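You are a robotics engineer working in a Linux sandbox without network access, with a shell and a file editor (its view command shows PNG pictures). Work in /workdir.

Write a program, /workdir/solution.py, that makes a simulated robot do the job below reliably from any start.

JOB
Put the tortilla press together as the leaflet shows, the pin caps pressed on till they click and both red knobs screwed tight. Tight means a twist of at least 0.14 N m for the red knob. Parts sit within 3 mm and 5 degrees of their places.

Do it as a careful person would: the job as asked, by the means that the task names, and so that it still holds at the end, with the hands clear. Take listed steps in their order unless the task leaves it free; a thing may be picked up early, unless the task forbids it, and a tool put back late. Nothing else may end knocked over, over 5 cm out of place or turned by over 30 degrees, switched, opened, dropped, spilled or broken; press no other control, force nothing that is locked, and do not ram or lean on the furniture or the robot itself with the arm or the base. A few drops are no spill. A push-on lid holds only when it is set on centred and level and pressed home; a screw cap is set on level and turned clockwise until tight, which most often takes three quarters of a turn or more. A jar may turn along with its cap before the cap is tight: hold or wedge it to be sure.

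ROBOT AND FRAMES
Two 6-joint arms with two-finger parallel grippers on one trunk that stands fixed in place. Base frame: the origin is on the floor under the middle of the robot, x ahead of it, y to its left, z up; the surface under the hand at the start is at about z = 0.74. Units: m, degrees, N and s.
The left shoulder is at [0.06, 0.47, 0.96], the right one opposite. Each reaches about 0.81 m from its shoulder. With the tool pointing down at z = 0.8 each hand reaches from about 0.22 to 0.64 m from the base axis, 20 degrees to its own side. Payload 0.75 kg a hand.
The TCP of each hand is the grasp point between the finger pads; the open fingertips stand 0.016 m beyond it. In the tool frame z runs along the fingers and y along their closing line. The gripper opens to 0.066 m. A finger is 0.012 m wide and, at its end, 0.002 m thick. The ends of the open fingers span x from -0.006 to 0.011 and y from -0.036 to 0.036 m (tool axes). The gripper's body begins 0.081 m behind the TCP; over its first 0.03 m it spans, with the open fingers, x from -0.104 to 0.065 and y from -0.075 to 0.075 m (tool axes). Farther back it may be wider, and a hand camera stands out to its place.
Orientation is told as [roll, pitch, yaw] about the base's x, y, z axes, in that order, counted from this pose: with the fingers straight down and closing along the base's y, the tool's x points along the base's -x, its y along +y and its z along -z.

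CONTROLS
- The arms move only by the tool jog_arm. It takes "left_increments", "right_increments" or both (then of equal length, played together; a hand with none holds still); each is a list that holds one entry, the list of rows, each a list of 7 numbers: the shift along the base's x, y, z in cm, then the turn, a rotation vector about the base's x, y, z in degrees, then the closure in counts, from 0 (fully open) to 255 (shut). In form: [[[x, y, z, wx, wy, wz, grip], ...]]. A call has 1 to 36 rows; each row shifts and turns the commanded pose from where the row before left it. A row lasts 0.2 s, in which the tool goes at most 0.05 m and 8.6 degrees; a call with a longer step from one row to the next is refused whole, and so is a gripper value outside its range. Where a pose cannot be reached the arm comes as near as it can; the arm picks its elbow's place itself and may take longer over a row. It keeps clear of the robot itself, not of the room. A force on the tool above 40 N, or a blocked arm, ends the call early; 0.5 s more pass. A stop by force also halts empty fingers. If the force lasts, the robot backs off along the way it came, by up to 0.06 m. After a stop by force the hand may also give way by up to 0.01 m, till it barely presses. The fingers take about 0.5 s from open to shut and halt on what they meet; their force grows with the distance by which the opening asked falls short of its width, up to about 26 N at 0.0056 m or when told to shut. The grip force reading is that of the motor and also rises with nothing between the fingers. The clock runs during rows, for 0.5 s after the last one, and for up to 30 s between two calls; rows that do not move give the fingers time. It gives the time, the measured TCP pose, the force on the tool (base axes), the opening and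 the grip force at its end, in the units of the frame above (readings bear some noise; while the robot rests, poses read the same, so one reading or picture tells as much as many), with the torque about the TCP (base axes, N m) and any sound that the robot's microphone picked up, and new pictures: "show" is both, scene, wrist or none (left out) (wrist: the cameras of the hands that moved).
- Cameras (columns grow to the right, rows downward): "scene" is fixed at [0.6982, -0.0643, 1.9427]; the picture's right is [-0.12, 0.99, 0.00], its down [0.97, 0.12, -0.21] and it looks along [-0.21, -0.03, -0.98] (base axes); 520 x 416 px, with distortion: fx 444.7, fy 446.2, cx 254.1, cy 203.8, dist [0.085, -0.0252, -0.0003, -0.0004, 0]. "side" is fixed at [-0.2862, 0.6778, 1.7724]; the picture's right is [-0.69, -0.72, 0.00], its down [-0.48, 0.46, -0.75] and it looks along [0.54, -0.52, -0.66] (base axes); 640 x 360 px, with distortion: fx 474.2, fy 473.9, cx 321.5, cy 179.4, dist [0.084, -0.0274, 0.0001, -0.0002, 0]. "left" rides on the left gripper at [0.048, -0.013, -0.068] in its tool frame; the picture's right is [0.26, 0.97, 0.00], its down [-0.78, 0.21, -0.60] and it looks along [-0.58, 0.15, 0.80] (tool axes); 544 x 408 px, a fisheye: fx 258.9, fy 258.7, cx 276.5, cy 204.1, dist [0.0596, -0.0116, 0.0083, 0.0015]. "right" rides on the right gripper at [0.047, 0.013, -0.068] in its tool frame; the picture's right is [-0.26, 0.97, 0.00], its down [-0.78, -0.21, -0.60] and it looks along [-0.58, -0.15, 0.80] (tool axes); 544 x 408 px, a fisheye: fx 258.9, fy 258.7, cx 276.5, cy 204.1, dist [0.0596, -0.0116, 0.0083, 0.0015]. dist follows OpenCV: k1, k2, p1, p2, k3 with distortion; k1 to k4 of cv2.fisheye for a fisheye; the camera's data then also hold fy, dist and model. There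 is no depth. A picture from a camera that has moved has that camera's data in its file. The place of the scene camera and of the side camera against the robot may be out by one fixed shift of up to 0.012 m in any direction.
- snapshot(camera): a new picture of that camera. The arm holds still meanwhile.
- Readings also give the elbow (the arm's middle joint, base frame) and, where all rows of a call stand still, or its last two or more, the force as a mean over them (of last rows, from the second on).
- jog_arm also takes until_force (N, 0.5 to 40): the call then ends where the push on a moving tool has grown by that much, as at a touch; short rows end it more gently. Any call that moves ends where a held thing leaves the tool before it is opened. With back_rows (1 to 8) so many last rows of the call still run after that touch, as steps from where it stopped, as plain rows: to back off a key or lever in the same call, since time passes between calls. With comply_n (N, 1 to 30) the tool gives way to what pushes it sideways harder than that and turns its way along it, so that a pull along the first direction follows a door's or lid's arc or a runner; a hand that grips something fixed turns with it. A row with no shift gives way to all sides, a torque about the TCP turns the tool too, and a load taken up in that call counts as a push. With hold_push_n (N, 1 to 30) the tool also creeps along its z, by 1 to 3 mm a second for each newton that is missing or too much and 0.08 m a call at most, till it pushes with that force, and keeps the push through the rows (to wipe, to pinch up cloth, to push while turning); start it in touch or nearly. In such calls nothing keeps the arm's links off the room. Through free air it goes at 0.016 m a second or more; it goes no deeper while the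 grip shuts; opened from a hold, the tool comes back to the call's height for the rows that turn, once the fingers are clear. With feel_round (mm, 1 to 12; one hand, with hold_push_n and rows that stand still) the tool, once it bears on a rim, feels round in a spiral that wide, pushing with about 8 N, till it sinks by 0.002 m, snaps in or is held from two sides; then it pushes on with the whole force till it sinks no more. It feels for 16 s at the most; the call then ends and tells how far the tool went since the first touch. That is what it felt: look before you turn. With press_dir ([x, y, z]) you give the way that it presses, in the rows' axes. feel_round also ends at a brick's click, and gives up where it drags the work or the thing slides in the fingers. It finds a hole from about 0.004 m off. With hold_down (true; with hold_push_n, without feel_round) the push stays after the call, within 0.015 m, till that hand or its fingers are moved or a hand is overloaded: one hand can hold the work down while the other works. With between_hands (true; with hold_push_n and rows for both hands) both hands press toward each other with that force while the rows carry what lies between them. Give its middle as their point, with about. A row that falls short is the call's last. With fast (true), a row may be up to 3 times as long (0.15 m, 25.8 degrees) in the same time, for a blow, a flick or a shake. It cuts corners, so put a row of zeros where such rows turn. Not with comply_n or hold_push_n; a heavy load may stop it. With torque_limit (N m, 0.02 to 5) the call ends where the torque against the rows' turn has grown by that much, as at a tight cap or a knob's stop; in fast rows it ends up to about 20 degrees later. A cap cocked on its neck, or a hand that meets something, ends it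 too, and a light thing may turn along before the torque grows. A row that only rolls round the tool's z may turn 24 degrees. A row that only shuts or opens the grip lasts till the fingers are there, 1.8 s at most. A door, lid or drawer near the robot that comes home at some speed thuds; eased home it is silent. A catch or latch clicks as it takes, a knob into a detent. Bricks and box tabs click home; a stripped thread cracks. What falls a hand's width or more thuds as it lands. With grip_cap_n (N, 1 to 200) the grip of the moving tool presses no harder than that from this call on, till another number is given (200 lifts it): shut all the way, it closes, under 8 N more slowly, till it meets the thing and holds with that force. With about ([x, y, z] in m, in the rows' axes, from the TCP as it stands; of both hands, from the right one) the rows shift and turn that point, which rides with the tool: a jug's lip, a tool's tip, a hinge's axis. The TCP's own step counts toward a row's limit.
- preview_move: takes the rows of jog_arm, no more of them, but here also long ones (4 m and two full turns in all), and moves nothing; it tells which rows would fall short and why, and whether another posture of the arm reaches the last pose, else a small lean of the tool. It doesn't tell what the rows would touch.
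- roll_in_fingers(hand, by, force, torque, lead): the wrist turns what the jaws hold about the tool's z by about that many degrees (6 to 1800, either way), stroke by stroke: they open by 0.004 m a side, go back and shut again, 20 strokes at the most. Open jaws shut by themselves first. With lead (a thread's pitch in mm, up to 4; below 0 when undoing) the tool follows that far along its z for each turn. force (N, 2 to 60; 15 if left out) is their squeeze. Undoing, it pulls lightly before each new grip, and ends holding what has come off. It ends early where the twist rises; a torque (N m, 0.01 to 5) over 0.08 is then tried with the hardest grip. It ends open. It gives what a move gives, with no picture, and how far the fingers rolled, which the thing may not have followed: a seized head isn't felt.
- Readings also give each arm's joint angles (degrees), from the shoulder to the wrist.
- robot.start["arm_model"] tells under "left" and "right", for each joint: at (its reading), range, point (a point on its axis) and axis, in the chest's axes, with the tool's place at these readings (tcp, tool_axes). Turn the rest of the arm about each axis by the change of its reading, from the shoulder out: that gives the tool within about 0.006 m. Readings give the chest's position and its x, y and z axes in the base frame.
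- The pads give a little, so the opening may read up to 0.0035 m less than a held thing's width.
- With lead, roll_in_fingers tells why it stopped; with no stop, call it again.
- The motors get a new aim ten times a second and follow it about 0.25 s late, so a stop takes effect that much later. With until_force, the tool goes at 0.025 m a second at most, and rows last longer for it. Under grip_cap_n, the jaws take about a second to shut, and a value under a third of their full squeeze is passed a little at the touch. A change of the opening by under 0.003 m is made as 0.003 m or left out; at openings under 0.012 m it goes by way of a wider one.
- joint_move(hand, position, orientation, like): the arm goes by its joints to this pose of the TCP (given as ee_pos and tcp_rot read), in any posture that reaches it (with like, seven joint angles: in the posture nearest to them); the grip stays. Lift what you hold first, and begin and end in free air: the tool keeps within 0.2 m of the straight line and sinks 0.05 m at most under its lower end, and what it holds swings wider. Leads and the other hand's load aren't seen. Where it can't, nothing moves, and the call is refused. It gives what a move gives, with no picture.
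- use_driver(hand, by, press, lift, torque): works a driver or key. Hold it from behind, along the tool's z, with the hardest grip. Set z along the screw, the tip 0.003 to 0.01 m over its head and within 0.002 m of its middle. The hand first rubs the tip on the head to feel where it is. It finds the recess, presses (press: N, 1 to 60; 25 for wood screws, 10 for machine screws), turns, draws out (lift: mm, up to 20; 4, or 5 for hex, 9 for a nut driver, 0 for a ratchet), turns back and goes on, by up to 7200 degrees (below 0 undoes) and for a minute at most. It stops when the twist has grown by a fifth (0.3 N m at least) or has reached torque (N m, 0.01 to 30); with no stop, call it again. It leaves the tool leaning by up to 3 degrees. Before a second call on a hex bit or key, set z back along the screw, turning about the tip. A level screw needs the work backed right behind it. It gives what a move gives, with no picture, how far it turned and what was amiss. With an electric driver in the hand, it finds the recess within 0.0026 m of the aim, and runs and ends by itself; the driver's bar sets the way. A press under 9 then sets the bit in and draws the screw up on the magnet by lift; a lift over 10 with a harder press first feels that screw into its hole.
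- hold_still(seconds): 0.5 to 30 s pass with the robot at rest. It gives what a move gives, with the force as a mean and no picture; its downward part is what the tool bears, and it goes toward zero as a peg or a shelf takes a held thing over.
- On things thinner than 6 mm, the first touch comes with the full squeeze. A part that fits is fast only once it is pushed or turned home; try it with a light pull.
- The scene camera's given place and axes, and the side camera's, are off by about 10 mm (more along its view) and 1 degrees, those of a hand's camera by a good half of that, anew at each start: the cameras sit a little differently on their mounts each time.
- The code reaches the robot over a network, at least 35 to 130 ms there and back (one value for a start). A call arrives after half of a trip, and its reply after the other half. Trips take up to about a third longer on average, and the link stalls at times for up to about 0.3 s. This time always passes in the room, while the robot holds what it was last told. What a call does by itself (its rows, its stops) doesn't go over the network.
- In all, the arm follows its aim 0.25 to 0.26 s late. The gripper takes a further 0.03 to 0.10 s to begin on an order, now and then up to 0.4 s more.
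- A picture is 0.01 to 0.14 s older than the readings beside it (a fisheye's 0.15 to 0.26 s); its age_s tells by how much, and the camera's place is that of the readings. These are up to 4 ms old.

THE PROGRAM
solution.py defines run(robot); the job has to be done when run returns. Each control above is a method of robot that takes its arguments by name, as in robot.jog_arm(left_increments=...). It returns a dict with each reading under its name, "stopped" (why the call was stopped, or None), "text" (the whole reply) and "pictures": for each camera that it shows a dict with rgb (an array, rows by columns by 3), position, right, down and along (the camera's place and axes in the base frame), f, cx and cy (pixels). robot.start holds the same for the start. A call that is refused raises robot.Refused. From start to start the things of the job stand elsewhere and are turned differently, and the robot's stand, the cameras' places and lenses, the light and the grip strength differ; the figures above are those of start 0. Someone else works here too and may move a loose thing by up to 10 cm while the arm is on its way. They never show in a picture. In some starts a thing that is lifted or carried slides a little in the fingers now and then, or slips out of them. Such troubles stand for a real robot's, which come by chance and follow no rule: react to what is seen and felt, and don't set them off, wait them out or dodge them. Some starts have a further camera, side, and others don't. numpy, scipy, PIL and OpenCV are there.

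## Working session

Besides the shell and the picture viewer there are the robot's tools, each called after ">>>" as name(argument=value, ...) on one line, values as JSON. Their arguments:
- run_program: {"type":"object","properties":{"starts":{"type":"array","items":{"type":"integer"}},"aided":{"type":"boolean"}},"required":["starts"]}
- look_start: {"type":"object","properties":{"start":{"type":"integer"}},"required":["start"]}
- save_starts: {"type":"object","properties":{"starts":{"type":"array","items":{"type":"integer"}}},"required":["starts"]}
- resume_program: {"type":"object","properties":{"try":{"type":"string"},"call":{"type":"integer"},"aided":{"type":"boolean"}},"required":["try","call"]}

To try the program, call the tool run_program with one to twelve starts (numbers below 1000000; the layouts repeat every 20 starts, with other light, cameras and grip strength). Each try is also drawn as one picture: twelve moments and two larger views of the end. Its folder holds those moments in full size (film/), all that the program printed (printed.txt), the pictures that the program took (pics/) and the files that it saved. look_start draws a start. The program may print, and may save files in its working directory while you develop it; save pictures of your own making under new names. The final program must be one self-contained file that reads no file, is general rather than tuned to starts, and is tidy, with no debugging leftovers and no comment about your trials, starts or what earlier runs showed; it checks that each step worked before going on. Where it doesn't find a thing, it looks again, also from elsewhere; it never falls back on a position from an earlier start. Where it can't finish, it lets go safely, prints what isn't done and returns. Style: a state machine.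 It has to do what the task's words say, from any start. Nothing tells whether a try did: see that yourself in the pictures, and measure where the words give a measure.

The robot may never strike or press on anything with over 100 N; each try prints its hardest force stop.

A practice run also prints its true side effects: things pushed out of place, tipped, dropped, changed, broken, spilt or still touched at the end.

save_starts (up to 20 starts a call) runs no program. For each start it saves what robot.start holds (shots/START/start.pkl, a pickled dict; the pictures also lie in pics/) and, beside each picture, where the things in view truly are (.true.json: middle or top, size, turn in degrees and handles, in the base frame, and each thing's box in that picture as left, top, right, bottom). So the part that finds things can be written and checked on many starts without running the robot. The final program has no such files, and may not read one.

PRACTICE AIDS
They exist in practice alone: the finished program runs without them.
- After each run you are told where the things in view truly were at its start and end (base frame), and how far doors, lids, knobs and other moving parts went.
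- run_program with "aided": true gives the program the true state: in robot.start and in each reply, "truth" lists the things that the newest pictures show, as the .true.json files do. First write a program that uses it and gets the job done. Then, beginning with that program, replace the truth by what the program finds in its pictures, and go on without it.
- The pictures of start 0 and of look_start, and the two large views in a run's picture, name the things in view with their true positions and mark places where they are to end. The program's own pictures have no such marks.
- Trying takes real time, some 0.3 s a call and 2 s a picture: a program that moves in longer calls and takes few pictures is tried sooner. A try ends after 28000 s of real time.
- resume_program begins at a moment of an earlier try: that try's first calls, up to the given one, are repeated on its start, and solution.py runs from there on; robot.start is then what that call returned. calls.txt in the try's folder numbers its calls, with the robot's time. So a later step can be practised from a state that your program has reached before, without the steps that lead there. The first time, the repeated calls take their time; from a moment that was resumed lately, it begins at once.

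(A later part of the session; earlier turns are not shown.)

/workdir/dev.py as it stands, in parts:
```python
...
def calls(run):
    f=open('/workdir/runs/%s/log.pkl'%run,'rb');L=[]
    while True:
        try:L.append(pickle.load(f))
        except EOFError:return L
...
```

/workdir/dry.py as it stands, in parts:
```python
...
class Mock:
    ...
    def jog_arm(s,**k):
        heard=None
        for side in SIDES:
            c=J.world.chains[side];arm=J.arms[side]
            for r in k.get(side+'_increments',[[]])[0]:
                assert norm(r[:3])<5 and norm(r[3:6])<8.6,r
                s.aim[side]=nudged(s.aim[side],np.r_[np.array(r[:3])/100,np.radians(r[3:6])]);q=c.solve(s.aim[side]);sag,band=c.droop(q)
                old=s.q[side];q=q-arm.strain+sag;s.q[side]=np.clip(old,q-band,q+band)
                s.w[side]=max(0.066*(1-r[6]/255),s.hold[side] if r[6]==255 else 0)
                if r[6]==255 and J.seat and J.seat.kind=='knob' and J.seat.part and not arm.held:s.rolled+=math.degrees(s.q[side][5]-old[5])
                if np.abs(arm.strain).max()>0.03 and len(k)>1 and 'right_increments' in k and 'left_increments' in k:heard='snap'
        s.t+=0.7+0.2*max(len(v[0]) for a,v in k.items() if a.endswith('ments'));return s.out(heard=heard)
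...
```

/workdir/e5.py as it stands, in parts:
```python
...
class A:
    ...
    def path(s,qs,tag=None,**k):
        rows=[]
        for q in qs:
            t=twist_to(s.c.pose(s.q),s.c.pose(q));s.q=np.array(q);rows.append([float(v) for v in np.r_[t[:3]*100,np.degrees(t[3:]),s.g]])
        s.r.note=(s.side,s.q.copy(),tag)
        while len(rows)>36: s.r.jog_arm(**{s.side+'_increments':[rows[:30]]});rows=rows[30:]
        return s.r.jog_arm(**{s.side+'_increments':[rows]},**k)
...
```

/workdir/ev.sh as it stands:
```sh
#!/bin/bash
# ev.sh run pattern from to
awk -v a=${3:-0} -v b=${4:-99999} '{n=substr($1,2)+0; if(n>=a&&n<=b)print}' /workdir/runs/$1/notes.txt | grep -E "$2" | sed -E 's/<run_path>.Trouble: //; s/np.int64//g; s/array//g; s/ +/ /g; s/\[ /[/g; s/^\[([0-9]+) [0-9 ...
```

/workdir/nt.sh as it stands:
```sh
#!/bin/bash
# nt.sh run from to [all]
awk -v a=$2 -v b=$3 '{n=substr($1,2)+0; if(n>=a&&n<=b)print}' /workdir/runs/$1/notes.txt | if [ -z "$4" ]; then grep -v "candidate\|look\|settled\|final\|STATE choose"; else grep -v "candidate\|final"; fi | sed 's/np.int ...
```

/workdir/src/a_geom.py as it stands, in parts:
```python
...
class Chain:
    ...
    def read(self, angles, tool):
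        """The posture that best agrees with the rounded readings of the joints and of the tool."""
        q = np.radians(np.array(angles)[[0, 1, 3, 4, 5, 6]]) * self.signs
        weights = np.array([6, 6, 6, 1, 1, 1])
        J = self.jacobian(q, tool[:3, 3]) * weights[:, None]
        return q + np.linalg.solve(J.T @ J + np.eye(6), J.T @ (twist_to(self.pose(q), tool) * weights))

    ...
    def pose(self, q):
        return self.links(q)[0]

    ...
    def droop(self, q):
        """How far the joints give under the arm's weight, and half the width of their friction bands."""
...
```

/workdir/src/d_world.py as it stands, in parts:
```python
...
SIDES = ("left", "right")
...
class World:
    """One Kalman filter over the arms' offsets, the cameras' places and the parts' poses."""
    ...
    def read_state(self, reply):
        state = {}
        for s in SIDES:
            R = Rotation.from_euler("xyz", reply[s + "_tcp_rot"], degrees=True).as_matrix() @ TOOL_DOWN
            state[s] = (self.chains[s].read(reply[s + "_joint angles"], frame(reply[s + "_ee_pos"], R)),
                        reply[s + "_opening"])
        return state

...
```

```bash
cd /workdir && export OMP_NUM_THREADS=1 && sed -n '/^class Chain/,$p' src/a_geom.py | grep -n "STIFF\|def droop" -A0; sed -n '/def droop/,/^$/p' src/a_geom.py; cat > t33.py <<'E'
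exec(open('/workdir/dev.py').read())
L=calls(sys.argv[1]);a,b=int(sys.argv[2]),int(sys.argv[3]);W=World(dict(L[0][2],pictures={}))
np.set_printoptions(precision=2,suppress=True,linewidth=200,formatter={'float':'{:6.2f}'.format})
prev=None
for name,k,r,extra,n in L:
    if a<=n<=b and extra and 'left_ee_pos' in r:
        st=W.read_state(r);o=[]
        for s in sys.argv[4:]:
            q=st[s][0];sag,band=W.chains[s].droop(q)
            if prev is None or s not in prev:prev=dict(prev or {},**{s:q});print(s,'q',np.degrees(q),'band',np.degrees(band))
            o+=[s[0],np.degrees(q-prev[s])[:5],np.degrees(extra[s][0]-q+sag)[:5],np.array(r[s+'_force'])]
        print(n,*o)
E
python3 t33.py 024_start15 798 810 right;python3 t33.py 024_start15 818 829 left
```

```text
5:    STIFFNESS = np.array([62, 280, 150, 115, 140, 100])
--
71:    def droop(self, q):
    def droop(self, q):
        """How far the joints give under the arm's weight, and half the width of their friction bands."""
        forearm = self.fore * math.sin(q[1] + q[2])
        reach = self.upper * math.sin(q[1] + self.bend) + forearm
        return (np.radians([0, 2.3 * reach, 2.0 * forearm, 0, 0.15, -0.1]),
                np.radians([0.16, 0.25 + 1.15 * abs(reach), 0.42, 0.17, 0.2, 0.17]))

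right q [ 37.72  53.61  49.81  22.61  67.02 114.00] band [  0.16   0.90   0.42   0.17   0.20   0.17]
798 r [  0.00   0.00   0.00   0.00   0.00] [  0.37  -0.97   0.98   0.00  -0.67] [  6.70   6.10  -2.10]
799 r [  0.36   0.95  -1.50  -0.51   0.75] [  0.71   1.15  -0.25   0.25  -0.09] [ -7.50  -6.20   0.20]
800 r [  0.41   0.19  -0.20  -0.29  -0.21] [  0.96  -0.61  -0.03   0.65   0.04] [  5.60   2.30  -2.90]
801 r [  0.34   0.20  -0.23   0.00   0.06] [  1.74   1.23  -0.01   0.47  -0.30] [ -4.20  -8.00   1.50]
802 r [  0.36   0.24  -0.28  -0.12   0.00] [  2.43  -0.69  -0.01   0.72  -0.29] [ 10.70   2.30  -1.20]
803 r [  0.38   0.22  -0.20  -0.23  -0.13] [  3.11   1.04  -0.11   0.95  -0.21] [  1.10  -7.80   2.10]
804 r [  0.40   0.21   0.01  -0.10  -0.30] [  3.79   0.85  -0.31   0.95  -0.10] [  5.50  -5.70   4.30]
805 r [  0.39   0.20   0.01  -0.11  -0.30] [  3.79   0.85  -0.32   0.95  -0.10] [  5.10  -5.00   1.50]
806 r [  0.39   0.49  -0.60  -0.18   0.30] [  2.20   1.03   0.21   0.58  -0.52] [ -6.40 -11.30   2.00]
807 r [  0.27   0.61  -0.69   0.27   0.28] [  1.09   0.97   0.10   0.32  -0.18] [  0.30  -2.60   2.10]
808 r [  0.26   0.61  -0.03  -0.01   0.16] [  0.04   1.06  -0.19  -0.00   0.18] [  1.30   2.30   1.00]
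809 r [  0.23   0.64   0.00  -0.01   0.16] [  0.08   1.03  -0.22  -0.01   0.18] [  2.60   1.80   1.20]
810 r [ -0.69  -1.02   2.24   0.58  -0.97] [  0.04  -0.67   0.19   0.32  -0.04] [  7.70   6.60  -2.30]
left q [-35.29  37.75  83.20 -37.37  39.98 -112.51] band [  0.16   0.81   0.42   0.17   0.20   0.17]
818 l [  0.00   0.00   0.00   0.00   0.00] [  0.27   1.08   0.22  -0.11   0.09] [ -0.90   1.80   5.20]
819 l [  0.06  -0.02   0.01   0.05   0.02] [  0.21   1.10   0.22  -0.16   0.06] [ -1.60   2.00   5.80]
820 l [  0.15  -0.16   0.71  -1.53  -0.90] [ -0.49  -0.16  -0.12  -0.53  -0.01] [ -0.20   3.20   0.40]
821 l [  0.11  -0.20   0.69  -1.13  -0.91] [ -0.94   0.91  -0.20  -0.94   0.09] [ -2.90   7.60   4.30]
822 l [  0.10  -0.17   0.65  -1.22  -0.87] [ -1.41   0.72  -0.27  -0.74  -0.05] [ -3.20   8.90   2.50]
823 l [  0.12  -0.17   0.69  -1.14  -0.98] [ -1.91   0.57  -0.43  -0.96  -0.06] [ -1.70  10.20   2.40]
824 l [  0.11  -0.17   0.71  -1.22  -1.05] [ -2.39   0.42  -0.56  -0.88  -0.01] [ -4.40  12.10   4.30]
825 l [  0.10  -0.15   0.66  -1.09  -1.06] [ -2.37   0.40  -0.51  -1.01  -0.01] [ -4.70  11.50   3.80]
826 l [  0.12  -0.16   0.72  -1.32  -0.95] [ -1.21   1.01  -0.03  -0.75   0.19] [ -2.30   6.60   7.20]
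827 l [  0.17  -0.17   0.73  -1.34  -0.98] [ -0.41   0.85  -0.14  -0.58   0.09] [ -3.50   4.80   2.90]
828 l [  0.27  -0.15   0.84  -1.84  -0.99] [  0.21   1.17   0.44  -0.09   0.37] [  1.60   0.70   7.20]
829 l [  0.28  -0.15   0.84  -1.84  -0.99] [  0.21   1.17   0.43  -0.09   0.37] [ -0.20   1.40   8.00]
```

```bash
cd /workdir && export OMP_NUM_THREADS=1 && W=125 ./ev.sh 024_start17 "feed|left lever|shifted|examined|TROUB" 600 780 | sed 's/rot.*lead/ lead/' | tail -32;  W=125 ./ev.sh 024_start15 "feed|left lever|shifted|examined|TROUB" 1067 1125 | sed 's/rot.*lead/ lead/' | tail -20
```

```text
604 left lever at [-2. -2.2 0.3]  lead [-2. -1.8 0.3]
605 left lever at [-2.1 -2. 0.5]  lead [-2.1 -1.9 0.4]
627 left lever at [3.5 0.5 0.1]  lead [3.5 0.3 0.1]
628 left lever at [2.2 0.7 0.5]  lead [2.2 0.4 0.4]
651 left lever at [-2. -2.3 0.3]  lead [-2. -1.8 0.2]
652 left lever at [-2.2 -2.1 0.6]  lead [-2.2 -1.8 0.4]
677 left lever at [-3.8 -1.4 0.2]  lead [-3.8 -1.3 0.2]
678 left lever at [-5.3 -1.3 0. ]  lead [-5.3 -1.1 -0. ]
692 shifted lever right 0.97 5.3 -> 0.98 1.5 [0.694 1.191 1.566 -0.865 1.641 -0.223]
704 left lever at [-0.7 1.4 -0. ]  lead [-0.7 1.4 -0. ]
705 left lever at [-0.6 1.4 0.1]  lead [-0.6 1.4 0.1]
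734 feed 0.5 at [0.3 -87.9 -1.1]  lead [0.5 -87.9 -1.3] [370.044 -6.936]
736 feed 0.5 at [-0.5 -82.9 -0.6]  lead [-0.6 -82.9 -1. ] [370.055 -6.932]
738 shifted tall right 0.98 4.8 -> 0.99 3.6 [-0.336 0.058 -0.217 -1.241 0.85 0.373]
738 feed 0.5 at [0.7 -74.2 0.5]  lead [0.7 -74.2 0.3] [369.879 -6.502]
740 feed 0.5 at [0.8 -68.3 0.4]  lead [0.6 -68.3 0.4] [369.965 -6.764]
742 feed 0.5 at [0.5 -62.2 0.3]  lead [-0.1 -62.2 0.2] [370.291 -6.458]
744 feed 0.5 at [-1.4 -60.7 -1. ]  lead [-1.6 -60.7 -1.5] [370.607 -6.489]
746 feed 1.0 at [-1.8 -60.2 -0.9]  lead [-2. -60.2 -1.5] [370.874 -7.033]
748 feed 1.5 at [-1.6 -60.1 -0.6]  lead [-1.9 -60.1 -1.5] [371.036 -7.052]
750 feed 2.0 at [-1.5 -59.7 -0.4]  lead [-2.3 -59.7 -1.1] [371.018 -7.728]
752 feed 2.5 at [-1.6 -59.8 -0.1]  lead [-2.1 -59.8 -0.7] [371.373 -8.526]
754 feed 3.0 at [-0.6 -59.5 0.3]  lead [-2.4 -59.6 -0.2] [371.441 -10.133]
756 feed 3.5 at [-1.2 -59.6 0.8]  lead [-2.2 -59.7 -0.1] [371.791 -11.226]
758 feed 4.0 at [-0.4 -59.5 0.9]  lead [-2.1 -59.5 0.4] [371.702 -13.445]
758 TROUBLE the lever's pin won't go through ['fit', 'fit_pin']
775 examined lever at [2.5 6.2 0.1]  lead [2.5 5.1 -0.1]
775 examined tall upright at [-2.1 0.7 0.4]  lead [-2.1 0.7 0.4]
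775 examined tall upright at [-0.4 -1. 0.6]  lead [-0.4 -0.5 0.6]
1080 feed 0.5 at [-0.5 -87.6 0.9]  lead [-0.7 -87.6 0.7] [379.929 -2.609]
1082 feed 0.5 at [0.4 -81.5 0.1]  lead [0.2 -81.5 -0.1] [379.933 -2.585]
1084 feed 0.5 at [0.7 -75.5 -0.1]  lead [0.6 -75.5 -0. ] [379.88 -3.018]
1086 feed 0.5 at [0.8 -67.8 0.1]  lead [1.2 -67.8 0.5] [379.569 -3.174]
1088 feed 0.5 at [0.7 -63.4 -0.1]  lead [0.7 -63.4 0.3] [379.776 -4.044]
1090 feed 0.5 at [-0.7 -61.7 0.2]  lead [-0.5 -61.7 0.4] [380.466 -5.124]
1092 feed 1.0 at [-0.8 -61.4 -1.2]  lead [-1.1 -61.4 -1.4] [381.201 -6.174]
1094 feed 1.5 at [-0.8 -61.1 -1. ]  lead [-1.3 -61.1 -1.4] [381.397 -6.749]
1096 feed 2.0 at [-0.7 -60.8 -1. ]  lead [-1.5 -60.8 -1.3] [381.885 -7.871]
1098 feed 2.5 at [-1.2 -60.6 -0.5]  lead [-1.7 -60.6 -1.4] [381.962 -8.508]
1100 feed 3.0 at [-1.1 -60.3 -0.5]  lead [-2.1 -60.3 -1.2] [382.255 -9.982]
1102 feed 3.5 at [-0.6 -60.4 -0.6]  lead [-1.8 -60.4 -1.2] [382.271 -10.885]
1104 shifted rest right 0.41 1.8 -> 0.71 1.4 [-5.08 0.261 4.969 0.103 -0.524 0.04 ]
1104 feed 4.0 at [0.2 -60.2 -0.3]  lead [-1.6 -60.2 -0.6] [382.504 -12.524]
1104 TROUBLE the lever's pin won't go through ['fit', 'fit_pin']
1121 examined lever at [2.9 1.8 0.7]  lead [3. 1.7 1. ]
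1121 examined tall upright at [-1.7 -0. 0.6]  lead [-1.6 -0. 0.6]
1121 examined tall upright at [0.1 -0.7 0.7]  lead [0.2 -0.4 0.7]
```

```bash
cd /workdir && export OMP_NUM_THREADS=1 && for r in 6 7 13 14 19; do echo "-- $r"; W=210 ./ev.sh 024_start$r "TROUBLE|TEXT|missing" | sed 's/, /,/g' ; done
```

```text
-- 6
325 TROUBLE the left hand is held up ['take','pick_up','grab','reach_for','settle']
335 TROUBLE the left hand is held up ['take','pick_up','grab','reach_for','settle']
343 TROUBLE the pin isn't where it was ['take','pick_up','grab','reach_for','sight']
354 TROUBLE the left hand is held up ['take','pick_up','grab','reach_for','settle']
355 TEXT ["stopped in row 4 (left hand): the arm was blocked (arm near the robot's body)"]
355 TROUBLE stopped in row 4 (left hand): the arm was blocked (arm near the robot's body) ['take_stock','park','park','travel','follow','play']
508 TROUBLE the plate's cap won't click on ['fit','fit_cap']
564 TEXT ['heard: snap']
763 TEXT ['heard: snap']
-- 7
61 TROUBLE the base isn't where it was ['drag','slide','reach_for','sight']
63 missing ['base']
345 TROUBLE can't make out the base ['fit','fit_bar','line_up','align']
447 TROUBLE the cap lies the other way round ['take','pick_up','grab','reach_for','target']
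480 TEXT ['heard: snap']
640 TEXT ['heard: snap']
1126 TROUBLE the knob isn't where it was ['regrip','grab','reach_for','sight']
1131 TROUBLE the knob isn't where it was ['regrip','grab','reach_for','sight']
1136 TROUBLE the knob isn't where it was ['regrip','grab','reach_for','sight']
1141 TROUBLE the knob isn't where it was ['regrip','grab','reach_for','sight']
1146 TROUBLE the knob isn't where it was ['regrip','grab','reach_for','sight']
1169 TROUBLE the knob isn't where it was ['regrip','grab','reach_for','sight']
1174 TROUBLE the knob isn't where it was ['regrip','grab','reach_for','sight']
1179 TROUBLE the knob isn't where it was ['regrip','grab','reach_for','sight']
-- 13
305 TROUBLE the plate isn't where it was ['take','pick_up','grab','reach_for','sight']
307 missing ['plate']
467 TEXT ['heard: snap']
538 TROUBLE the lever doesn't go between its uprights ['fit','fit_bar','pass_gate']
722 TEXT ['heard: snap']
-- 14
256 TEXT ['stopped in row 4 (right hand): the held thing left the tool']
256 TROUBLE stopped in row 4 (right hand): the held thing left the tool ['take','bring','travel','follow','play']
260 missing ['plate']
291 TROUBLE can't make out the base ['fit','fit_bar','line_up','align']
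360 TEXT ['stopped in row 23 (left hand): the held thing left the tool']
360 TROUBLE stopped in row 23 (left hand): the held thing left the tool ['take','bring','travel','follow','play']
364 missing ['pin']
380 missing ['pin']
450 missing ['pin']
500 TEXT ['heard: snap']
609 missing ['pin']
633 TROUBLE no clear way for the left hand ['take','bring','travel']
633 TROUBLE no clear way for the left hand ['recover','free_hand','put_down','bring','travel']
750 TEXT ['heard: snap']
-- 19
396 TROUBLE the pin wasn't gripped squarely ['fit','fit_cap','grab','reach_for']
441 TEXT ['heard: snap']
465 TROUBLE the lever isn't where it was ['take','pick_up','grab','reach_for','sight']
467 missing ['lever']
691 TEXT ['heard: snap']
```

```bash
cd /workdir && export OMP_NUM_THREADS=1 && W=170 ./nt.sh 024_start6 312 358 all | grep -v STATE | cut -c1-170 | head -40; python3 t33.py 024_start6 321 326 left; python3 t33.py 024_start6 350 356 left
```

```text
[312 578] look left base:0.95/48/0.9 lever:0.96/67/0.6 rest:0.88/26/0.3 short:0.85/55/0.5 short:0.98/46/0.8 pin:0.86/26/0.3 knob:0.88/24/0.3 plate:0.89/100/1.6
[312 578] look right lever:0.97/33/1.1 tall:0.90/49/0.7 knob:0.93/37/0.8 knob:0.97/30/0.6 cap:0.92/12/0.5 plate:0.99/165/1.2
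[312 578] align plate 1 0.8 [-0.315 0.451 0.611 0.025 -0.13 -0.079] []
[313 580] down at [-0.6 0.3 0.5] rot [-0.1 0.2 0.3] lead [-0.5 1. 0.1]
[317 587] look right base:1.00/17/1.0 plate:0.96/182/0.9 lever:0.83/54/1.5 rest:0.56/16/0.2 tall:0.93/33/0.8 tall:1.00/54/0.5 knob:0.91/33/0.2 knob:1.00/30/0.5 cap:0.90/1
[317 587] left plate at [0.1 1. 0. ] rot [0. 0. -0.] lead [0.1 0.9 0. ]
[318 588] look left base:1.00/73/1.1 plate:0.91/150/0.7 lever:0.97/67/0.7 rest:0.88/26/0.3 tall:0.92/24/0.2 tall:1.00/27/0.2 short:0.95/56/0.5 short:0.96/45/0.8 pin:0.91/
[318 588] look right base:1.00/17/0.6 plate:0.98/183/0.6 lever:0.87/54/0.8 rest:0.60/17/0.1 tall:0.90/34/0.7 tall:1.00/54/0.6 knob:0.92/34/0.1 knob:0.97/30/0.5 cap:0.79/1
[318 588] left plate at [0.2 1. 0.1] rot [0. 0. 0.] lead [0.2 0.9 0.1]
[321 595] look scene 
[321 595] carry pin cost 3.9 direct 3.9 ((0), (5)) []
[321 595] carry pin cost 4.3 direct 4.3 ((0), (5)) []
[323 600] look left base:0.94/13/0.3 plate:0.80/21/0.7 lever:0.98/73/1.6 rest:0.71/50/1.3 short:0.83/14/0.3 pin:0.91/21/0.6 pin:0.83/21/1.4 knob:0.99/20/0.6
[325 603] look left plate:0.98/17/3.9 lever:0.93/60/1.3 rest:0.88/26/0.9 short:0.77/10/0.7 pin:0.91/22/0.3 knob:1.00/17/1.2
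[325 603] TROUBLE <run_path>.Trouble: the left hand is held up ['run', 'take', 'pick_up', 'grab', 'reach_for', 'settle']
[330 610] look scene 
[330 610] carry pin cost 4.1 direct 4.1 ((0), (5)) []
[330 610] carry pin cost 4.5 direct 4.5 ((0), (14)) []
[332 614] look left plate:0.89/15/0.8 short:0.86/21/1.0 pin:0.95/19/1.5 pin:0.71/18/0.4 lever:0.56/56/1.2 rest:0.64/44/0.5
[335 619] look left plate:0.91/16/1.6 lever:0.67/45/2.7 rest:0.71/37/1.2 pin:0.89/19/0.6 pin:0.75/17/0.7 short:0.59/31/0.9
[335 619] TROUBLE <run_path>.Trouble: the left hand is held up ['run', 'take', 'pick_up', 'grab', 'reach_for', 'settle']
[340 626] look scene 
[340 626] carry pin cost 4.4 direct 4.4 ((0), (4)) []
[340 626] carry pin cost 4.7 direct 4.7 ((0), (5)) []
[342 629] look left lever:0.69/25/1.6
[343 630] look left lever:0.63/25/0.3
[343 630] TROUBLE <run_path>.Trouble: the pin isn't where it was ['run', 'take', 'pick_up', 'grab', 'reach_for', 'sight']
[349 639] look scene 
[349 639] carry pin cost 4.8 direct 4.8 ((0), (13)) []
[349 639] carry pin cost 4.7 direct 4.7 ((0), (6)) []
[351 642] look left plate:0.84/57/1.4 tall:0.87/15/0.5 short:0.91/10/1.1 short:0.81/16/0.5 pin:0.64/11/1.0
[354 645] look left plate:0.96/57/0.6 tall:0.93/15/0.2 short:0.77/17/0.5 pin:0.64/12/0.9
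[354 645] TROUBLE <run_path>.Trouble: the left hand is held up ['run', 'take', 'pick_up', 'grab', 'reach_for', 'settle']
[355 647] STOPPED stopped in row 4 (left hand): the arm was blocked (arm near the robot's body); the commanded pose is now the measured one
[355 647] TEXT ["stopped in row 4 (left hand): the arm was blocked (arm near the robot's body); the commanded pose is now the measured one"]
[355 647] TROUBLE <run_path>.Trouble: stopped in row 4 (left hand): the arm was blocked (arm near the robot's body); the commanded pose is now the measured one ['run', 't
left q [-85.21  34.44  95.75  36.34  83.03 -108.22] band [  0.16   0.77   0.42   0.17   0.20   0.17]
322 l [  0.00   0.00   0.00   0.00   0.00] [102.69 -63.41  63.21 -19.83 -46.38] [  0.60  -1.10   1.70]
323 l [ -0.00  -0.00   0.04  -0.01   0.00] [102.70 -63.41  63.17 -19.81 -46.38] [ -1.20  -0.60   2.40]
324 l [  1.92   0.02  -6.48 -11.92  -2.62] [136.19 -67.68  88.99   9.10 -79.03] [ -0.90   4.80   0.60]
325 l [  1.92   0.03  -6.50 -11.92  -2.62] [136.19 -67.69  89.01   9.10 -79.03] [ -1.30   4.10   0.60]
326 l [  6.63  -2.90  -4.15 -18.97  -9.23] [122.31 -62.04  78.27   3.95 -54.68] [  0.40  -5.60  -2.70]
left q [-97.57  66.19  23.96  21.91 125.97 -130.82] band [  0.16   0.94   0.42   0.17   0.20   0.17]
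350 l [  0.00   0.00   0.00   0.00   0.00] [505.38 -349.48 455.50  72.21 -369.75] [  1.90   9.30  -0.50]
351 l [ -0.01   0.13   0.53   0.10  -0.48] [505.39 -349.61 454.98  72.11 -369.27] [ -1.30  -6.20   0.30]
352 l [ -0.00   0.07   0.53   0.13  -0.54] [555.95 -383.35 548.26 121.38 -439.90] [  0.30   5.00  -0.40]
353 l [ -0.01   0.90  -1.76   0.10  -0.02] [555.96 -384.17 550.54 121.41 -440.42] [  1.50   9.60  -0.20]
354 l [ -0.01   0.90  -1.77   0.10  -0.04] [555.96 -384.18 550.56 121.40 -440.40] [  1.50   9.20  -0.10]
355 l [ -1.82  -8.40  19.63  -3.73 -10.42] [630.69 -466.60 627.67  89.06 -471.34] [  1.00   9.40  -0.30]
356 l [ -1.81  -8.36  19.53  -3.65 -10.36] [ -0.01   1.30   0.68  -0.08   0.09] [  0.70   7.00   0.30]
```

```bash
cd /workdir && export OMP_NUM_THREADS=1 && cat > t34.py <<'E'
exec(open('/workdir/dev.py').read())
L=calls(sys.argv[1]);a,b=int(sys.argv[2]),int(sys.argv[3]);W=World(dict(L[0][2],pictures={}));s=sys.argv[4]
np.set_printoptions(precision=1,suppress=True,linewidth=200,formatter={'float':'{:.1f}'.format})
for name,k,r,extra,n in L:
    if a<=n<=b and extra and 'left_ee_pos' in r:
        st=W.read_state(r);print(n,name[:3],len(k.get(s+'_increments',[[]])[0]),'t%.1f'%r['time'],'q',np.degrees(st[s][0]),'aim',np.degrees(extra[s][0]),'pos',np.array(r[s+'_ee_pos'])*1000,'cmd',W.chains[s].pose(extra[s][0])[:3,3]*1000,'elbow',np.array(r[s+'_elbow'])*1000)
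E
python3 t34.py 024_start6 319 331 left; sed -n '/^class Chain/,$p' src/a_geom.py | head -70
```

```text
319 jog 31 t589.8 q [-87.5 25.4 91.6 45.1 62.8 -69.3] aim [-18.5 -30.7 131.3 -1.2 67.7 -9.3] pos [206.3 1.6 916.0] cmd [280.4 392.4 997.4] elbow [68.0 287.9 1205.2]
320 jog 0 t594.8 q [-87.5 25.4 91.5 45.1 62.8 -69.3] aim [-18.5 -30.7 131.3 -1.2 67.7 -9.3] pos [206.4 1.4 916.4] cmd [280.4 392.4 997.4] elbow [68.0 287.9 1205.2]
322 jog 16 t598.9 q [-85.2 34.4 95.7 36.3 83.0 -108.2] aim [17.5 -30.0 158.5 16.5 36.5 -58.5] pos [207.5 117.7 842.3] cmd [232.3 559.7 873.5] elbow [78.1 251.9 1173.7]
323 jog 1 t599.9 q [-85.2 34.4 95.8 36.3 83.0 -108.2] aim [17.5 -30.0 158.5 16.5 36.5 -58.5] pos [207.4 118.0 842.2] cmd [232.3 559.7 873.5] elbow [78.1 251.9 1173.7]
324 jog 34 t601.8 q [-83.3 34.5 89.3 24.4 80.4 -96.9] aim [52.9 -34.3 177.8 33.5 1.2 -62.7] pos [187.3 85.9 839.2] cmd [163.6 611.0 837.5] elbow [85.9 253.0 1174.1]
325 jog 1 t602.8 q [-83.3 34.5 89.2 24.4 80.4 -96.9] aim [52.9 -34.3 177.8 33.5 1.2 -62.7] pos [187.3 85.7 839.2] cmd [163.6 611.0 837.5] elbow [85.9 253.0 1174.1]
326 jog 3 t604.3 q [-78.6 31.5 91.6 17.4 73.8 -90.7] aim [43.7 -31.6 169.4 21.3 19.0 -57.5] pos [196.5 83.9 836.5] cmd [171.9 609.7 843.7] elbow [101.1 266.0 1185.1]
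327 jog 3 t605.9 q [-78.6 31.5 91.7 17.3 73.7 -90.7] aim [43.7 -31.6 169.4 21.3 19.0 -57.5] pos [196.3 83.9 836.6] cmd [171.9 609.7 843.7] elbow [101.0 266.8 1185.0]
328 jog 7 t608.1 q [-79.8 28.7 91.5 23.9 82.5 -95.5] aim [47.4 -40.6 167.0 13.3 20.2 -49.5] pos [207.7 103.8 873.4] cmd [185.4 629.8 882.8] elbow [95.1 277.0 1194.1]
329 jog 17 t609.9 q [-84.3 33.3 86.7 19.2 88.7 -97.6] aim [108.7 -97.7 209.9 -7.6 4.6 32.8] pos [163.2 94.5 862.3] cmd [13.6 613.9 775.7] elbow [80.9 256.1 1178.0]
331 jog 18 t613.1 q [-86.1 41.0 76.5 22.2 99.5 -104.2] aim [139.6 -101.6 236.9 31.7 -44.7 1.1] pos [161.3 81.6 862.0] cmd [39.4 584.5 727.5] elbow [76.0 229.0 1147.0]
class Chain:
    """Kinematics of one arm: waist, shoulder, elbow and a spherical wrist. Takes arrays of postures, in radians."""

    LOW, HIGH = np.radians([-130, -70, 24, -160, 12, -165]), np.radians([130, 65, 160, 160, 118, 165])
    STIFFNESS = np.array([62, 280, 150, 115, 140, 100])

    def __init__(self, model, chest):
        points = np.array(model["point"])[[0, 1, 3, 4, 5, 6]] + chest
        mirror = np.sign(model["axis"][0][2])
        self.signs = np.array([mirror, 1, 1, mirror, 1, mirror])
        self.shoulder = points[1]
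        upper = points[2] - points[1]
        self.upper = norm(upper)
        reach = upper[:2] @ unit(points[4, :2] - points[1, :2])
        self.bend = math.atan2(reach, upper[2]) - math.radians(model["at"][1])
        self.fore = norm(points[4] - points[2])
        self.hand = norm(np.array(model["tcp"]) + chest - points[4])

    def read(self, angles, tool):
        """The posture that best agrees with the rounded readings of the joints and of the tool."""
        q = np.radians(np.array(angles)[[0, 1, 3, 4, 5, 6]]) * self.signs
        weights = np.array([6, 6, 6, 1, 1, 1])
        J = self.jacobian(q, tool[:3, 3]) * weights[:, None]
        return q + np.linalg.solve(J.T @ J + np.eye(6), J.T @ (twist_to(self.pose(q), tool) * weights))

    def links(self, q):
        """Tool pose, elbow and wrist."""
        waist = spin(2, q[..., 0])
        elbow = self.shoulder + (waist @ spin(1, q[..., 1] + self.bend))[..., 2] * self.upper
        forearm = waist @ spin(1, q[..., 1] + q[..., 2])
        wrist = elbow + forearm[..., 2] * self.fore
        T = np.tile(np.eye(4), q.shape[:-1] + (1, 1))
        T[..., :3, :3] = forearm @ spin(2, q[..., 3]) @ spin(1, q[..., 4]) @ spin(2, q[..., 5])
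        T[..., :3, 3] = wrist + T[..., :3, 2] * self.hand
        return T, elbow, wrist

    def pose(self, q):
        return self.links(q)[0]

    def jacobian(self, q, point):
        T, elbow, wrist = self.links(q)
        across, forearm = spin(2, q[0])[:, 1], unit(wrist - elbow)
        axes = np.array([Z, across, across, forearm, rot(forearm * q[3]) @ across, T[:3, 2]])
        arms = point - np.array([self.shoulder, self.shoulder, elbow, wrist, wrist, wrist])
        return np.vstack([np.cross(axes, arms).T, axes.T])

    def solve(self, T):
        """Joint angles with the elbow up; the elbow is nearly straight where the pose is out of reach."""
        w = T[..., :3, 3] - T[..., :3, 2] * self.hand - self.shoulder
        cos = np.clip((np.sum(w * w, -1) - self.upper ** 2 - self.fore ** 2) / (2 * self.upper * self.fore), -1, 0.995)
        knee = np.arccos(cos)
        rise = np.arctan2(self.fore * np.sin(knee), self.upper + self.fore * cos)
        q1, q3 = np.arctan2(w[..., 1], w[..., 0]), knee + self.bend
        q2 = np.arctan2(np.hypot(w[..., 0], w[..., 1]), w[..., 2]) - rise - self.bend
        W = np.swapaxes(spin(2, q1) @ spin(1, q2 + q3), -1, -2) @ T[..., :3, :3]
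        return np.stack([q1, q2, q3, np.arctan2(W[..., 1, 2], W[..., 0, 2]), np.arccos(np.clip(W[..., 2, 2], -1, 1)),
                         np.arctan2(W[..., 2, 1], -W[..., 2, 0])], -1)

    def margin(self, q):
        """Degrees by which a posture stays inside the joint ranges in use, and the elbow off the side wall."""
        elbow_y = self.shoulder[1] + self.upper * np.sin(q[..., 0]) * np.sin(q[..., 1] + self.bend)
        return np.minimum(np.degrees(np.minimum(q - self.LOW, self.HIGH - q).min(-1)), (elbow_y + 0.54) * 1000)

    def moment(self, q, load):
        """Torque on the shoulder while the hand carries the plate with its middle at `load` in the tool's frame."""
        T, _, wrist = self.links(q)
        middle = T[..., :3, 3] + np.einsum("...ij,...j->...i", T[..., :3, :3], load)
        ahead = spin(2, q[..., 0])[..., 0]
        return np.sum((16.9 * (wrist - self.shoulder) + 10.5 * (middle - self.shoulder)) * ahead, -1) + 1.2
```

```bash
cd /workdir && export OMP_NUM_THREADS=1 && python3 t34.py 024_start6 293 320 left | awk 'NR==1||$3>1' | cut -c1-210; python3 - <<'E'
exec(open('/workdir/dev.py').read())
L=calls('024_start6')
for name,k,r,extra,n in L:
    if n==319:
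        print(r['text'][:1500]);print(np.round(k['left_increments'][0][:4],2))
E
```

```text
293 jog 1 t554.5 q [-87.5 25.3 91.5 45.1 62.7 -69.2] aim [-87.6 24.7 91.1 45.4 62.7 -69.2] pos [206.7 1.0 917.4] cmd [206.5 -2.0 924.8] elbow [67.8 288.0 1206.0]
319 jog 31 t589.8 q [-87.5 25.4 91.6 45.1 62.8 -69.3] aim [-18.5 -30.7 131.3 -1.2 67.7 -9.3] pos [206.3 1.6 916.0] cmd [280.4 392.4 997.4] elbow [68.0 287.9 1205.2]
time: 589.8
left_ee_pos: [0.2063, 0.0016, 0.916]
left_tcp_rot: [23.4, -33.4, -46.7]
left_force: [0.0, -0.9, -0.9]
left_wrist_torque: [0.01, 0.07, 0.01]
left_opening: 0.066
left_gripper_force: 0.1
left_joint angles: [87.5, 25.4, 0.0, 91.6, -45.1, 62.8, 69.3]
left_elbow: [0.068, 0.2879, 1.2052]
left hand out of reach, approached as far as the arm can: row 1 (row 1: the arm would meet the other arm; short by 0.013 m and 1.0 degrees)
right_ee_pos: [0.3579, -0.029, 0.8679]
right_tcp_rot: [-0.9, -25.0, -5.1]
right_force: [0.3, 0.9, -2.9]
right_wrist_torque: [0.04, -0.09, 0.05]
right_opening: 0.0458
right_gripper_force: 0.2
right_joint angles: [64.6, 36.0, 0.0, 77.4, -27.2, 61.2, 82.0]
right_elbow: [0.1561, -0.267, 1.1682]
left joints allow a turn about the tool's z of: [240.0, -100.0]
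chest position: [0.0001, 0.0001, 0.9598]
chest axes: [[1.0, 0.0, 0.0], [0.0, 1.0, 0.0], [0.0, 0.0, 1.0]]
[[-0.   -0.21  1.73 -1.41  0.01  0.11  0.  ]
 [-0.02  0.03  0.55  0.    0.07  0.    0.  ]
 [-0.31  0.4   0.1   0.24  0.39 -0.35  0.  ]
 [-0.62  0.41  1.3  -1.12  0.9  -0.85  0.  ]]
```

```bash
cd /workdir && export OMP_NUM_THREADS=1 && python3 - <<'E'
exec(open('/workdir/dev.py').read())
import re,collections
keys=collections.Counter()
for d in sorted(glob.glob('runs/02[34]*')):
    run=os.path.basename(d);L=calls(run);W=World(dict(L[0][2],pictures={}));prev=-9;c=0
    for name,k,r,extra,n in L:
        keys.update(r.keys())
        odd=[l for l in r.get('text','').split('\n') if ' hand ' in l and 'stopped' not in l]
        gap=0
        if extra and 'left_ee_pos' in r and name=='jog_arm' and not r['stopped']:
            st=W.read_state(r);gap=max(np.degrees(np.abs(extra[s][0]-st[s][0])).max() for s in SIDES)
        if odd and c<4: c+=1;print(run,n,len(k.get('left_increments',k.get('right_increments',[[]]))[0]),'gap %.1f'%gap,odd[0].replace('out of reach, approached as far as the arm can','OOR')[:150])
print([k for k in keys if keys[k]<5000],[k for k in keys if keys[k]>=5000])
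E
```

```text
024_start6 319 31 gap 69.0 left hand OOR: row 1 (row 1: the arm would meet the other arm; short by 0.013 m and 1.0 degrees)
024_start6 322 16 gap 102.7 left hand OOR: row 10 (row 10: the arm would meet the robot's body; short by 0.022 m and 7.0 degrees)
024_start6 324 34 gap 136.2 left hand OOR: row 5 (row 5: the arm would meet the robot's body; short by 0.008 m and 2.0 degrees)
024_start6 329 17 gap 193.1 left hand OOR: row 5 (row 5: the arm would meet the robot's body; short by 0.008 m and 2.0 degrees)
['arm_model', 'taken', 'stops so far', 'stopped in row 7 (right hand)', 'stopped in row 5 (right hand)', 'stopped in row 20 (right hand)', 'stopped in row 19 (right hand)', 'heard', 'stopped in row 1 (left hand)', 'stopped in row 4 (right hand)', 'stopped in row 23 (left hand)', 'left hand out of reach, approached as far as the arm can', 'stopped in row 4 (left hand)'] ['stopped', 'text', 'time', 'left_ee_pos', 'left_tcp_rot', 'left_force', 'left_wrist_torque', 'left_opening', 'left_gripper_force', 'left_joint angles', 'left_elbow', 'right_ee_pos', 'right_tcp_rot', 'right_force', 'right_wrist_torque', 'right_opening', 'right_gripper_force', 'right_joint angles', 'right_elbow', 'chest position', 'chest axes', "left joints allow a turn about the tool's z of", "right joints allow a turn about the tool's z of", 'left_mean force', 'right_mean force']
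```

```bash
cd /workdir && sed -n '/^class Planner/,$p' src/g_plan.py; W=170 ./nt.sh 024_start15 566 572; W=170 ./nt.sh 024_start14 620 640 | grep -v STATE
```

```text
class Planner:
    """Plans how parts get to their seats, by way of free places on the table where one grasp won't do.
    `reserved` is room to be kept free; `whim` is how freely it strays from the best grasp."""

    def __init__(self, world):
        self.world, self.rng = world, world.rng
        self.reserved, self.whim, self.most_moment = [], 0.2, 16.0

    def free_places(self, part, nearby=False, count=140):
        world, rest = self.world, RESTS[part.kind][0]
        xy = self.rng.uniform((0.22, -0.56), (0.66, 0.56), (900, 2))
        xy[::3] = self.rng.uniform((0.22, -0.2), (0.5, 0.2), (300, 2))
        yaws = self.rng.uniform(0, 360, len(xy))
        if nearby:
            xy = part.pose()[:2, 3] + self.rng.normal(size=xy.shape) * 0.11
            yaws = heading(part.pose()[:3, 0]) + self.rng.normal(size=len(xy)) * 40
        poses = np.array([flat(x, y, yaw) @ rest for (x, y), yaw in zip(xy, yaws)])
        points = carried(poses, part.shape.points[::max(1, len(part.shape.points) // 60)])
        gap = Obstacles(world, "left", [part], other_arm=False).of_points(points, table=False)
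        room = Obstacles(world, "left", world.parts, False, self.reserved).of_points(points, table=False)
        good = np.flatnonzero((gap > 0.022) & (room > 0.008) & (points[..., 1].max(1) < 0.58))[:count]
        fees = (0.05 - gap) * 200 + (0.05 - room) * 80 + self.rng.uniform(0, 0.5, len(gap))
        fees += 30 if part.kind in ("pin", "plate") else 6
        return [Station.resting(world, part.kind, poses[i], cost=fees[i], most_moment=self.most_moment) for i in good]

    def carry(self, part, seat, ignore=(), aside=False):
        """The next trip toward the seat, or None. With `aside` the part is only to be put out of the way."""
        kind, ignore = part.kind, [part, *ignore]
        grasps, square = GRASPS[kind], len(ALIKE[kind])
        skews = (0, *both_ways(12, 22, 34, 45)) if kind in ("tall", "short") and part.pose()[2, 2] > 0.9 else (0,)
        origin = Station.resting(self.world, kind, part.pose(), skews, most_moment=self.most_moment).check(ignore)
        holding, mounting = np.array([g.cost for g in grasps]), seat.mounting() + self.rng.uniform(0, self.whim, len(grasps))
        direct = origin.costs[:, :, :square].min(2) + mounting + NEVER * aside
        places = self.free_places(part) if direct.min() > 9 and origin.costs.min() < NEVER else []
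        chain, cost = [], direct.min()
        choice = np.unravel_index(np.argmin(direct), direct.shape)
        while places:
            trip = self.by_way_of(places, origin.costs.min(2), holding, mounting, aside)
            unchecked = [p for p in trip[1] if not p.checked]
            if trip[0] >= cost:
                break
            if not unchecked:
                cost, chain, choice = trip
                break
            for place in unchecked:
                place.check(ignore)
        note("carry", kind, "cost %.1f" % cost, "direct %.1f" % direct.min(), choice, [p.ways[0, 0, :2, 3] for p in chain])  #D
        if cost >= NEVER:
            return None
        goal, variant = chain[0] if chain else seat, np.argmin(origin.costs[choice][:None if chain else square])
        return Carry(part, SIDES[choice[0]], grasps[choice[1]], inv(part.pose()) @ origin.ways[variant, 0],
                     goal.ways[np.argmin(goal.costs[choice])], not chain, cost)

    def hold(self, part, sides):
        """The best way to take hold of a part that is in its seat: (side, grasp, turn of the part)."""
        grasps, station = GRASPS[part.kind], Station.resting(self.world, part.kind, part.pose(), sides=sides).check([part])
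        costs = station.mounting() + self.rng.uniform(0, self.whim, len(grasps))
        choice = np.unravel_index(np.argmin(costs), costs.shape)
        if costs[choice] >= NEVER:
            raise Trouble(f"no hand can get at the {part.kind}")
        return SIDES[choice[0]], grasps[choice[1]], inv(part.pose()) @ station.ways[np.argmin(station.costs[choice]), 0]

    def way_down(self, arm):
        """The poses by which a hand can put what it holds on a free place."""
        choice = SIDES.index(arm.side), GRASPS[arm.held.kind].index(arm.grasp)
        places = sorted(self.free_places(arm.held), key=lambda p: p.cost + p.costs[choice].min())
        for place in places[:25]:
            place.check([arm.held])
        place = min(places[:25], key=lambda p: p.cost + p.costs[choice].min(), default=None)
        if place is None or place.costs[choice].min() >= NEVER:
            raise Trouble(f"there is no place to put the {arm.held.kind} down")
        return place.ways[np.argmin(place.costs[choice])]

    def haul(self, part, seat):
        """A drag to a free place from which the part can be taken to the seat, or None."""
        places = self.free_places(part, nearby=True) + self.free_places(part)
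        goals = [(p.ways[0, 0], p.cost + (p.costs.min(2) + seat.mounting()).min() + 20 * norm((p.ways[0, 0] - part.pose())[:3, 3]))
                 for p in places]
        goals = [goal for goal in sorted(goals, key=lambda goal: goal[1])[:25] if goal[1] < NEVER]
        return self.drag(part, goals, 1200) if goals else None

    @staticmethod
    def by_way_of(places, taking, holding, mounting, aside):
        """The cheapest way over one or two of the places: (cost, places, first side and grasp)."""
        at = np.array([p.costs.min(2).ravel() for p in places])
        fees, hold = np.array([p.cost for p in places]), np.tile(holding, 2) * 0.5
        last = fees + np.minimum((at + mounting.ravel()).min(1), 60 if aside else NEVER)
        onward = at + hold + last[:, None]
        second = fees + (at + onward.min(0)).min(1)
        first = at + hold + np.minimum(last, second)[:, None] + taking.ravel()
        p, g = np.unravel_index(np.argmin(first), first.shape)
        chain = [places[p]]
        if second[p] < last[p]:
            chain.append(places[np.argmin(onward[:, np.argmin(at[p] + onward.min(0))])])
        return first[p, g], chain, np.unravel_index(g, taking.shape)

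    def loose_parts(self):
        return [p for p in self.world.parts if p.known and p.kind in LOOSE and p.parent is None]

    def gap(self, part, poses, shape):
        """How near a shape comes to a part in any of these poses."""
        return Obstacles(self.world, "left", (), False, only=part).of_points(carried(poses, shape.points), table=False).min()

    def drag(self, part, goals, tries=600):
        """The best way found to slide a part to one of the (pose, cost) goals, or None."""
        world, start, u = self.world, part.pose(), np.linspace(0, 1, 13)
        others, options = [p for p in self.loose_parts() if p is not part], []
        holds = [(side, grasp) for side, chain in world.chains.items() for grasp in DRAG_GRASPS[part.kind]
                 if chain.margin(chain.solve(np.array([start @ grasp.tool, backed(start @ grasp.tool, 0.055)]))).min() > 0]
        for _ in range(tries * bool(holds)):
            (goal, fee), (side, grasp) = goals[self.rng.integers(len(goals))], holds[self.rng.integers(len(holds))]
            a, b = apply(start, grasp.point), apply(goal, grasp.point)
            bulge = self.rng.normal(size=3) * (0.2, 0.2, 0) * norm(b - a)
            held = a + u[:, None] * (b - a) + (4 * u * (1 - u))[:, None] * bulge
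            swing = wrap(heading(goal[:3, 0]) - heading(start[:3, 0])) * (u + self.rng.uniform(-0.8, 0.8) * u * (1 - u))
            poses = np.tile(np.eye(4), (len(u), 1, 1))
            poses[:, :3, :3] = spin(2, np.radians(swing)) @ start[:3, :3]
            poses[:, :3, 3] = held - poses[:, :3, :3] @ grasp.point
            fee += grasp.cost + 12 * twisting(poses, grasp.point, part.shape.bound[3]) + abs(swing[-1]) / 45
            q = world.chains[side].solve(np.vstack([backed(poses[:1] @ grasp.tool, 0.05), poses @ grasp.tool]))
            cost = fee + strain(world.chains[side], q).max()
            if cost < NEVER and np.abs(np.diff(q, axis=0)).max() < 1:
                options.append((cost, side, grasp, poses, q))
        best = None
        note("drag options", part.kind, len(goals), len(holds), len(options))  #D
        for cost, side, grasp, poses, q in sorted(options, key=lambda o: o[0])[:120]:
            if best and cost > best.cost:
                break
            rim = carried(poses, part.shape.P[part.shape.rank < 220 / len(part.shape.P)])

            def gaps(obstacles):
                return np.minimum(obstacles.of_points(rim, table=False), obstacles.of_arm(q[1:], grasp.width + 0.01, table=False))

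            fixed = gaps(Obstacles(world, side, [part, *others], other_arm=False))
            if fixed.min() > min(0.012, fixed[0] - 0.001):
                near = [(p, gaps(Obstacles(world, side, other_arm=False, only=p))) for p in others]
                blockers = [p for p, gap in near if gap.min() < min(0.016, max(gap[0] - 0.001, 0.005))]
                cost += 100 * max(0.04 - fixed[3:].min(), 0) + sum(9 if p.shape.bound[3] > 0.1 else 3 for p in blockers)
                if not best or cost < best.cost:
                    best = Drag(part, side, grasp, poses, blockers, cost)
        return best

    def viewpoint(self, arm, targets, toward=None, distance=0.17, extra=()):
        """A pose from which the hand's camera sees these points, if possible from the direction `toward`:
        (cost, pose)."""
        world, count, targets = self.world, 500, np.atleast_2d(targets)
        tools = np.array([frame(R=tool_axes(*angles)) for angles in self.rng.uniform((-180, -20, -25), (180, 60, 25), (count, 3))])
        sight = tools[:, :3, :3] @ unit(np.array([-0.3, 0.08 * arm.sign, 1]))
        far = distance * self.rng.uniform(0.85, 1.2, count) * np.where(np.arange(count) % 3, 1, 1.7)
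        eyes = targets.mean(0) - sight * far[:, None]
        tools[:, :3, 3] = eyes - tools[:, :3, :3] @ world.cameras[arm.side].local[:3, 3]
        q = arm.chain.solve(tools)
        cost = 0.5 * strain(arm.chain, q) + 4 * far / distance + 0.4 * np.abs(q - arm.posture()).max(1)
        if toward is not None:
            cost += 8 * (1 + sight @ unit(toward))
        order = [k for k in np.argsort(cost)[:80] if cost[k] < 100]
        if not order:
            return NEVER, None
        obstacles = Obstacles(world, arm.side, extra=extra)
        gaps = obstacles.of_arm(q[order], arm.opening, arm.load())
        for k, gap in zip(order, gaps):
            view = frame(-eyes[k])
            rays = targets - eyes[k]
            hits = cast_all([(s, view @ T) for s, T in obstacles.solids], unit(rays))[0]
            cost[k] += NEVER * (gap < 0.022) + 10 * np.mean(hits < norm(rays, axis=1) - 0.012)
        k = min(order, key=lambda k: cost[k])
        return cost[k], tools[k]


def twisting(poses, point, radius):
    """The hardest twist on the fingers while a flat thing slides along these poses, as a share of its worst."""
    shift = np.diff(poses[:, :2, 3], axis=0)
    swing = np.diff(np.unwrap(np.arctan2(poses[:, 1, 0], poses[:, 0, 0]))) * radius
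    arm = (poses[:-1, :3, :3] @ point)[:, :2] / radius
    moment = swing - (arm[:, 0] * shift[:, 1] - arm[:, 1] * shift[:, 0])
    return np.max(np.abs(moment) / (np.hypot(norm(shift, axis=1), swing) + 1e-6))


[566 1097] == STATE plan
[566 1097] carry pin cost 1001.4 direct 1001.4 ((0), (13)) []
[566 1097] TROUBLE <run_path>.Trouble: no hand can get the pin ['run', 'plan', 'start_moving']
[566 1097] == STATE recover
[566 1097] == STATE take_stock
[567 1097] == STATE plan
[567 1097] carry pin cost 1002.0 direct 1002.0 ((0), (4)) []
[567 1097] TROUBLE <run_path>.Trouble: no hand can get the pin ['run', 'plan', 'start_moving']
[567 1097] == STATE recover
[567 1097] == STATE take_stock
[568 1097] == STATE plan
[568 1097] carry pin cost 1001.8 direct 1001.8 ((0), (6)) []
[568 1097] TROUBLE <run_path>.Trouble: no hand can get the pin ['run', 'plan', 'start_moving']
[568 1097] == STATE recover
[568 1097] == STATE take_stock
[569 1097] == STATE plan
[569 1097] carry pin cost 1001.6 direct 1001.6 ((0), (5)) []
[569 1097] TROUBLE <run_path>.Trouble: no hand can get the pin ['run', 'plan', 'start_moving']
[569 1097] == STATE recover
[569 1097] == STATE take_stock
[570 1097] == STATE plan
[570 1097] carry pin cost 45.0 direct 1002.4 ((0), (3)) [([0.367, 0.392])]
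[570 1097] == STATE take
[572 1104] shifted pin left 0.32 1.7 -> 0.98 2.4 [9.945 3.266 -1.063 0.673 -0.894 0.922]
[625 1229] carry pin cost 7.5 direct 7.5 ((0), (14)) []
[632 1245] gripped pin 20.5 force 33.0
[633 1246] TROUBLE <run_path>.Trouble: no clear way for the left hand ['run', 'take', 'bring', 'travel']
[633 1246] TROUBLE <run_path>.Trouble: no clear way for the left hand ['run', 'recover', 'free_hand', 'put_down', 'bring', 'travel']
[636 1266] align pin 0 20.9 [-2.52 3.293 -19.644 0.67 -0.711 0.268] []
[638 1269] align pin 1 1.8 [-0.313 1.2 -0.625 0.315 0.047 -0.406] []
```

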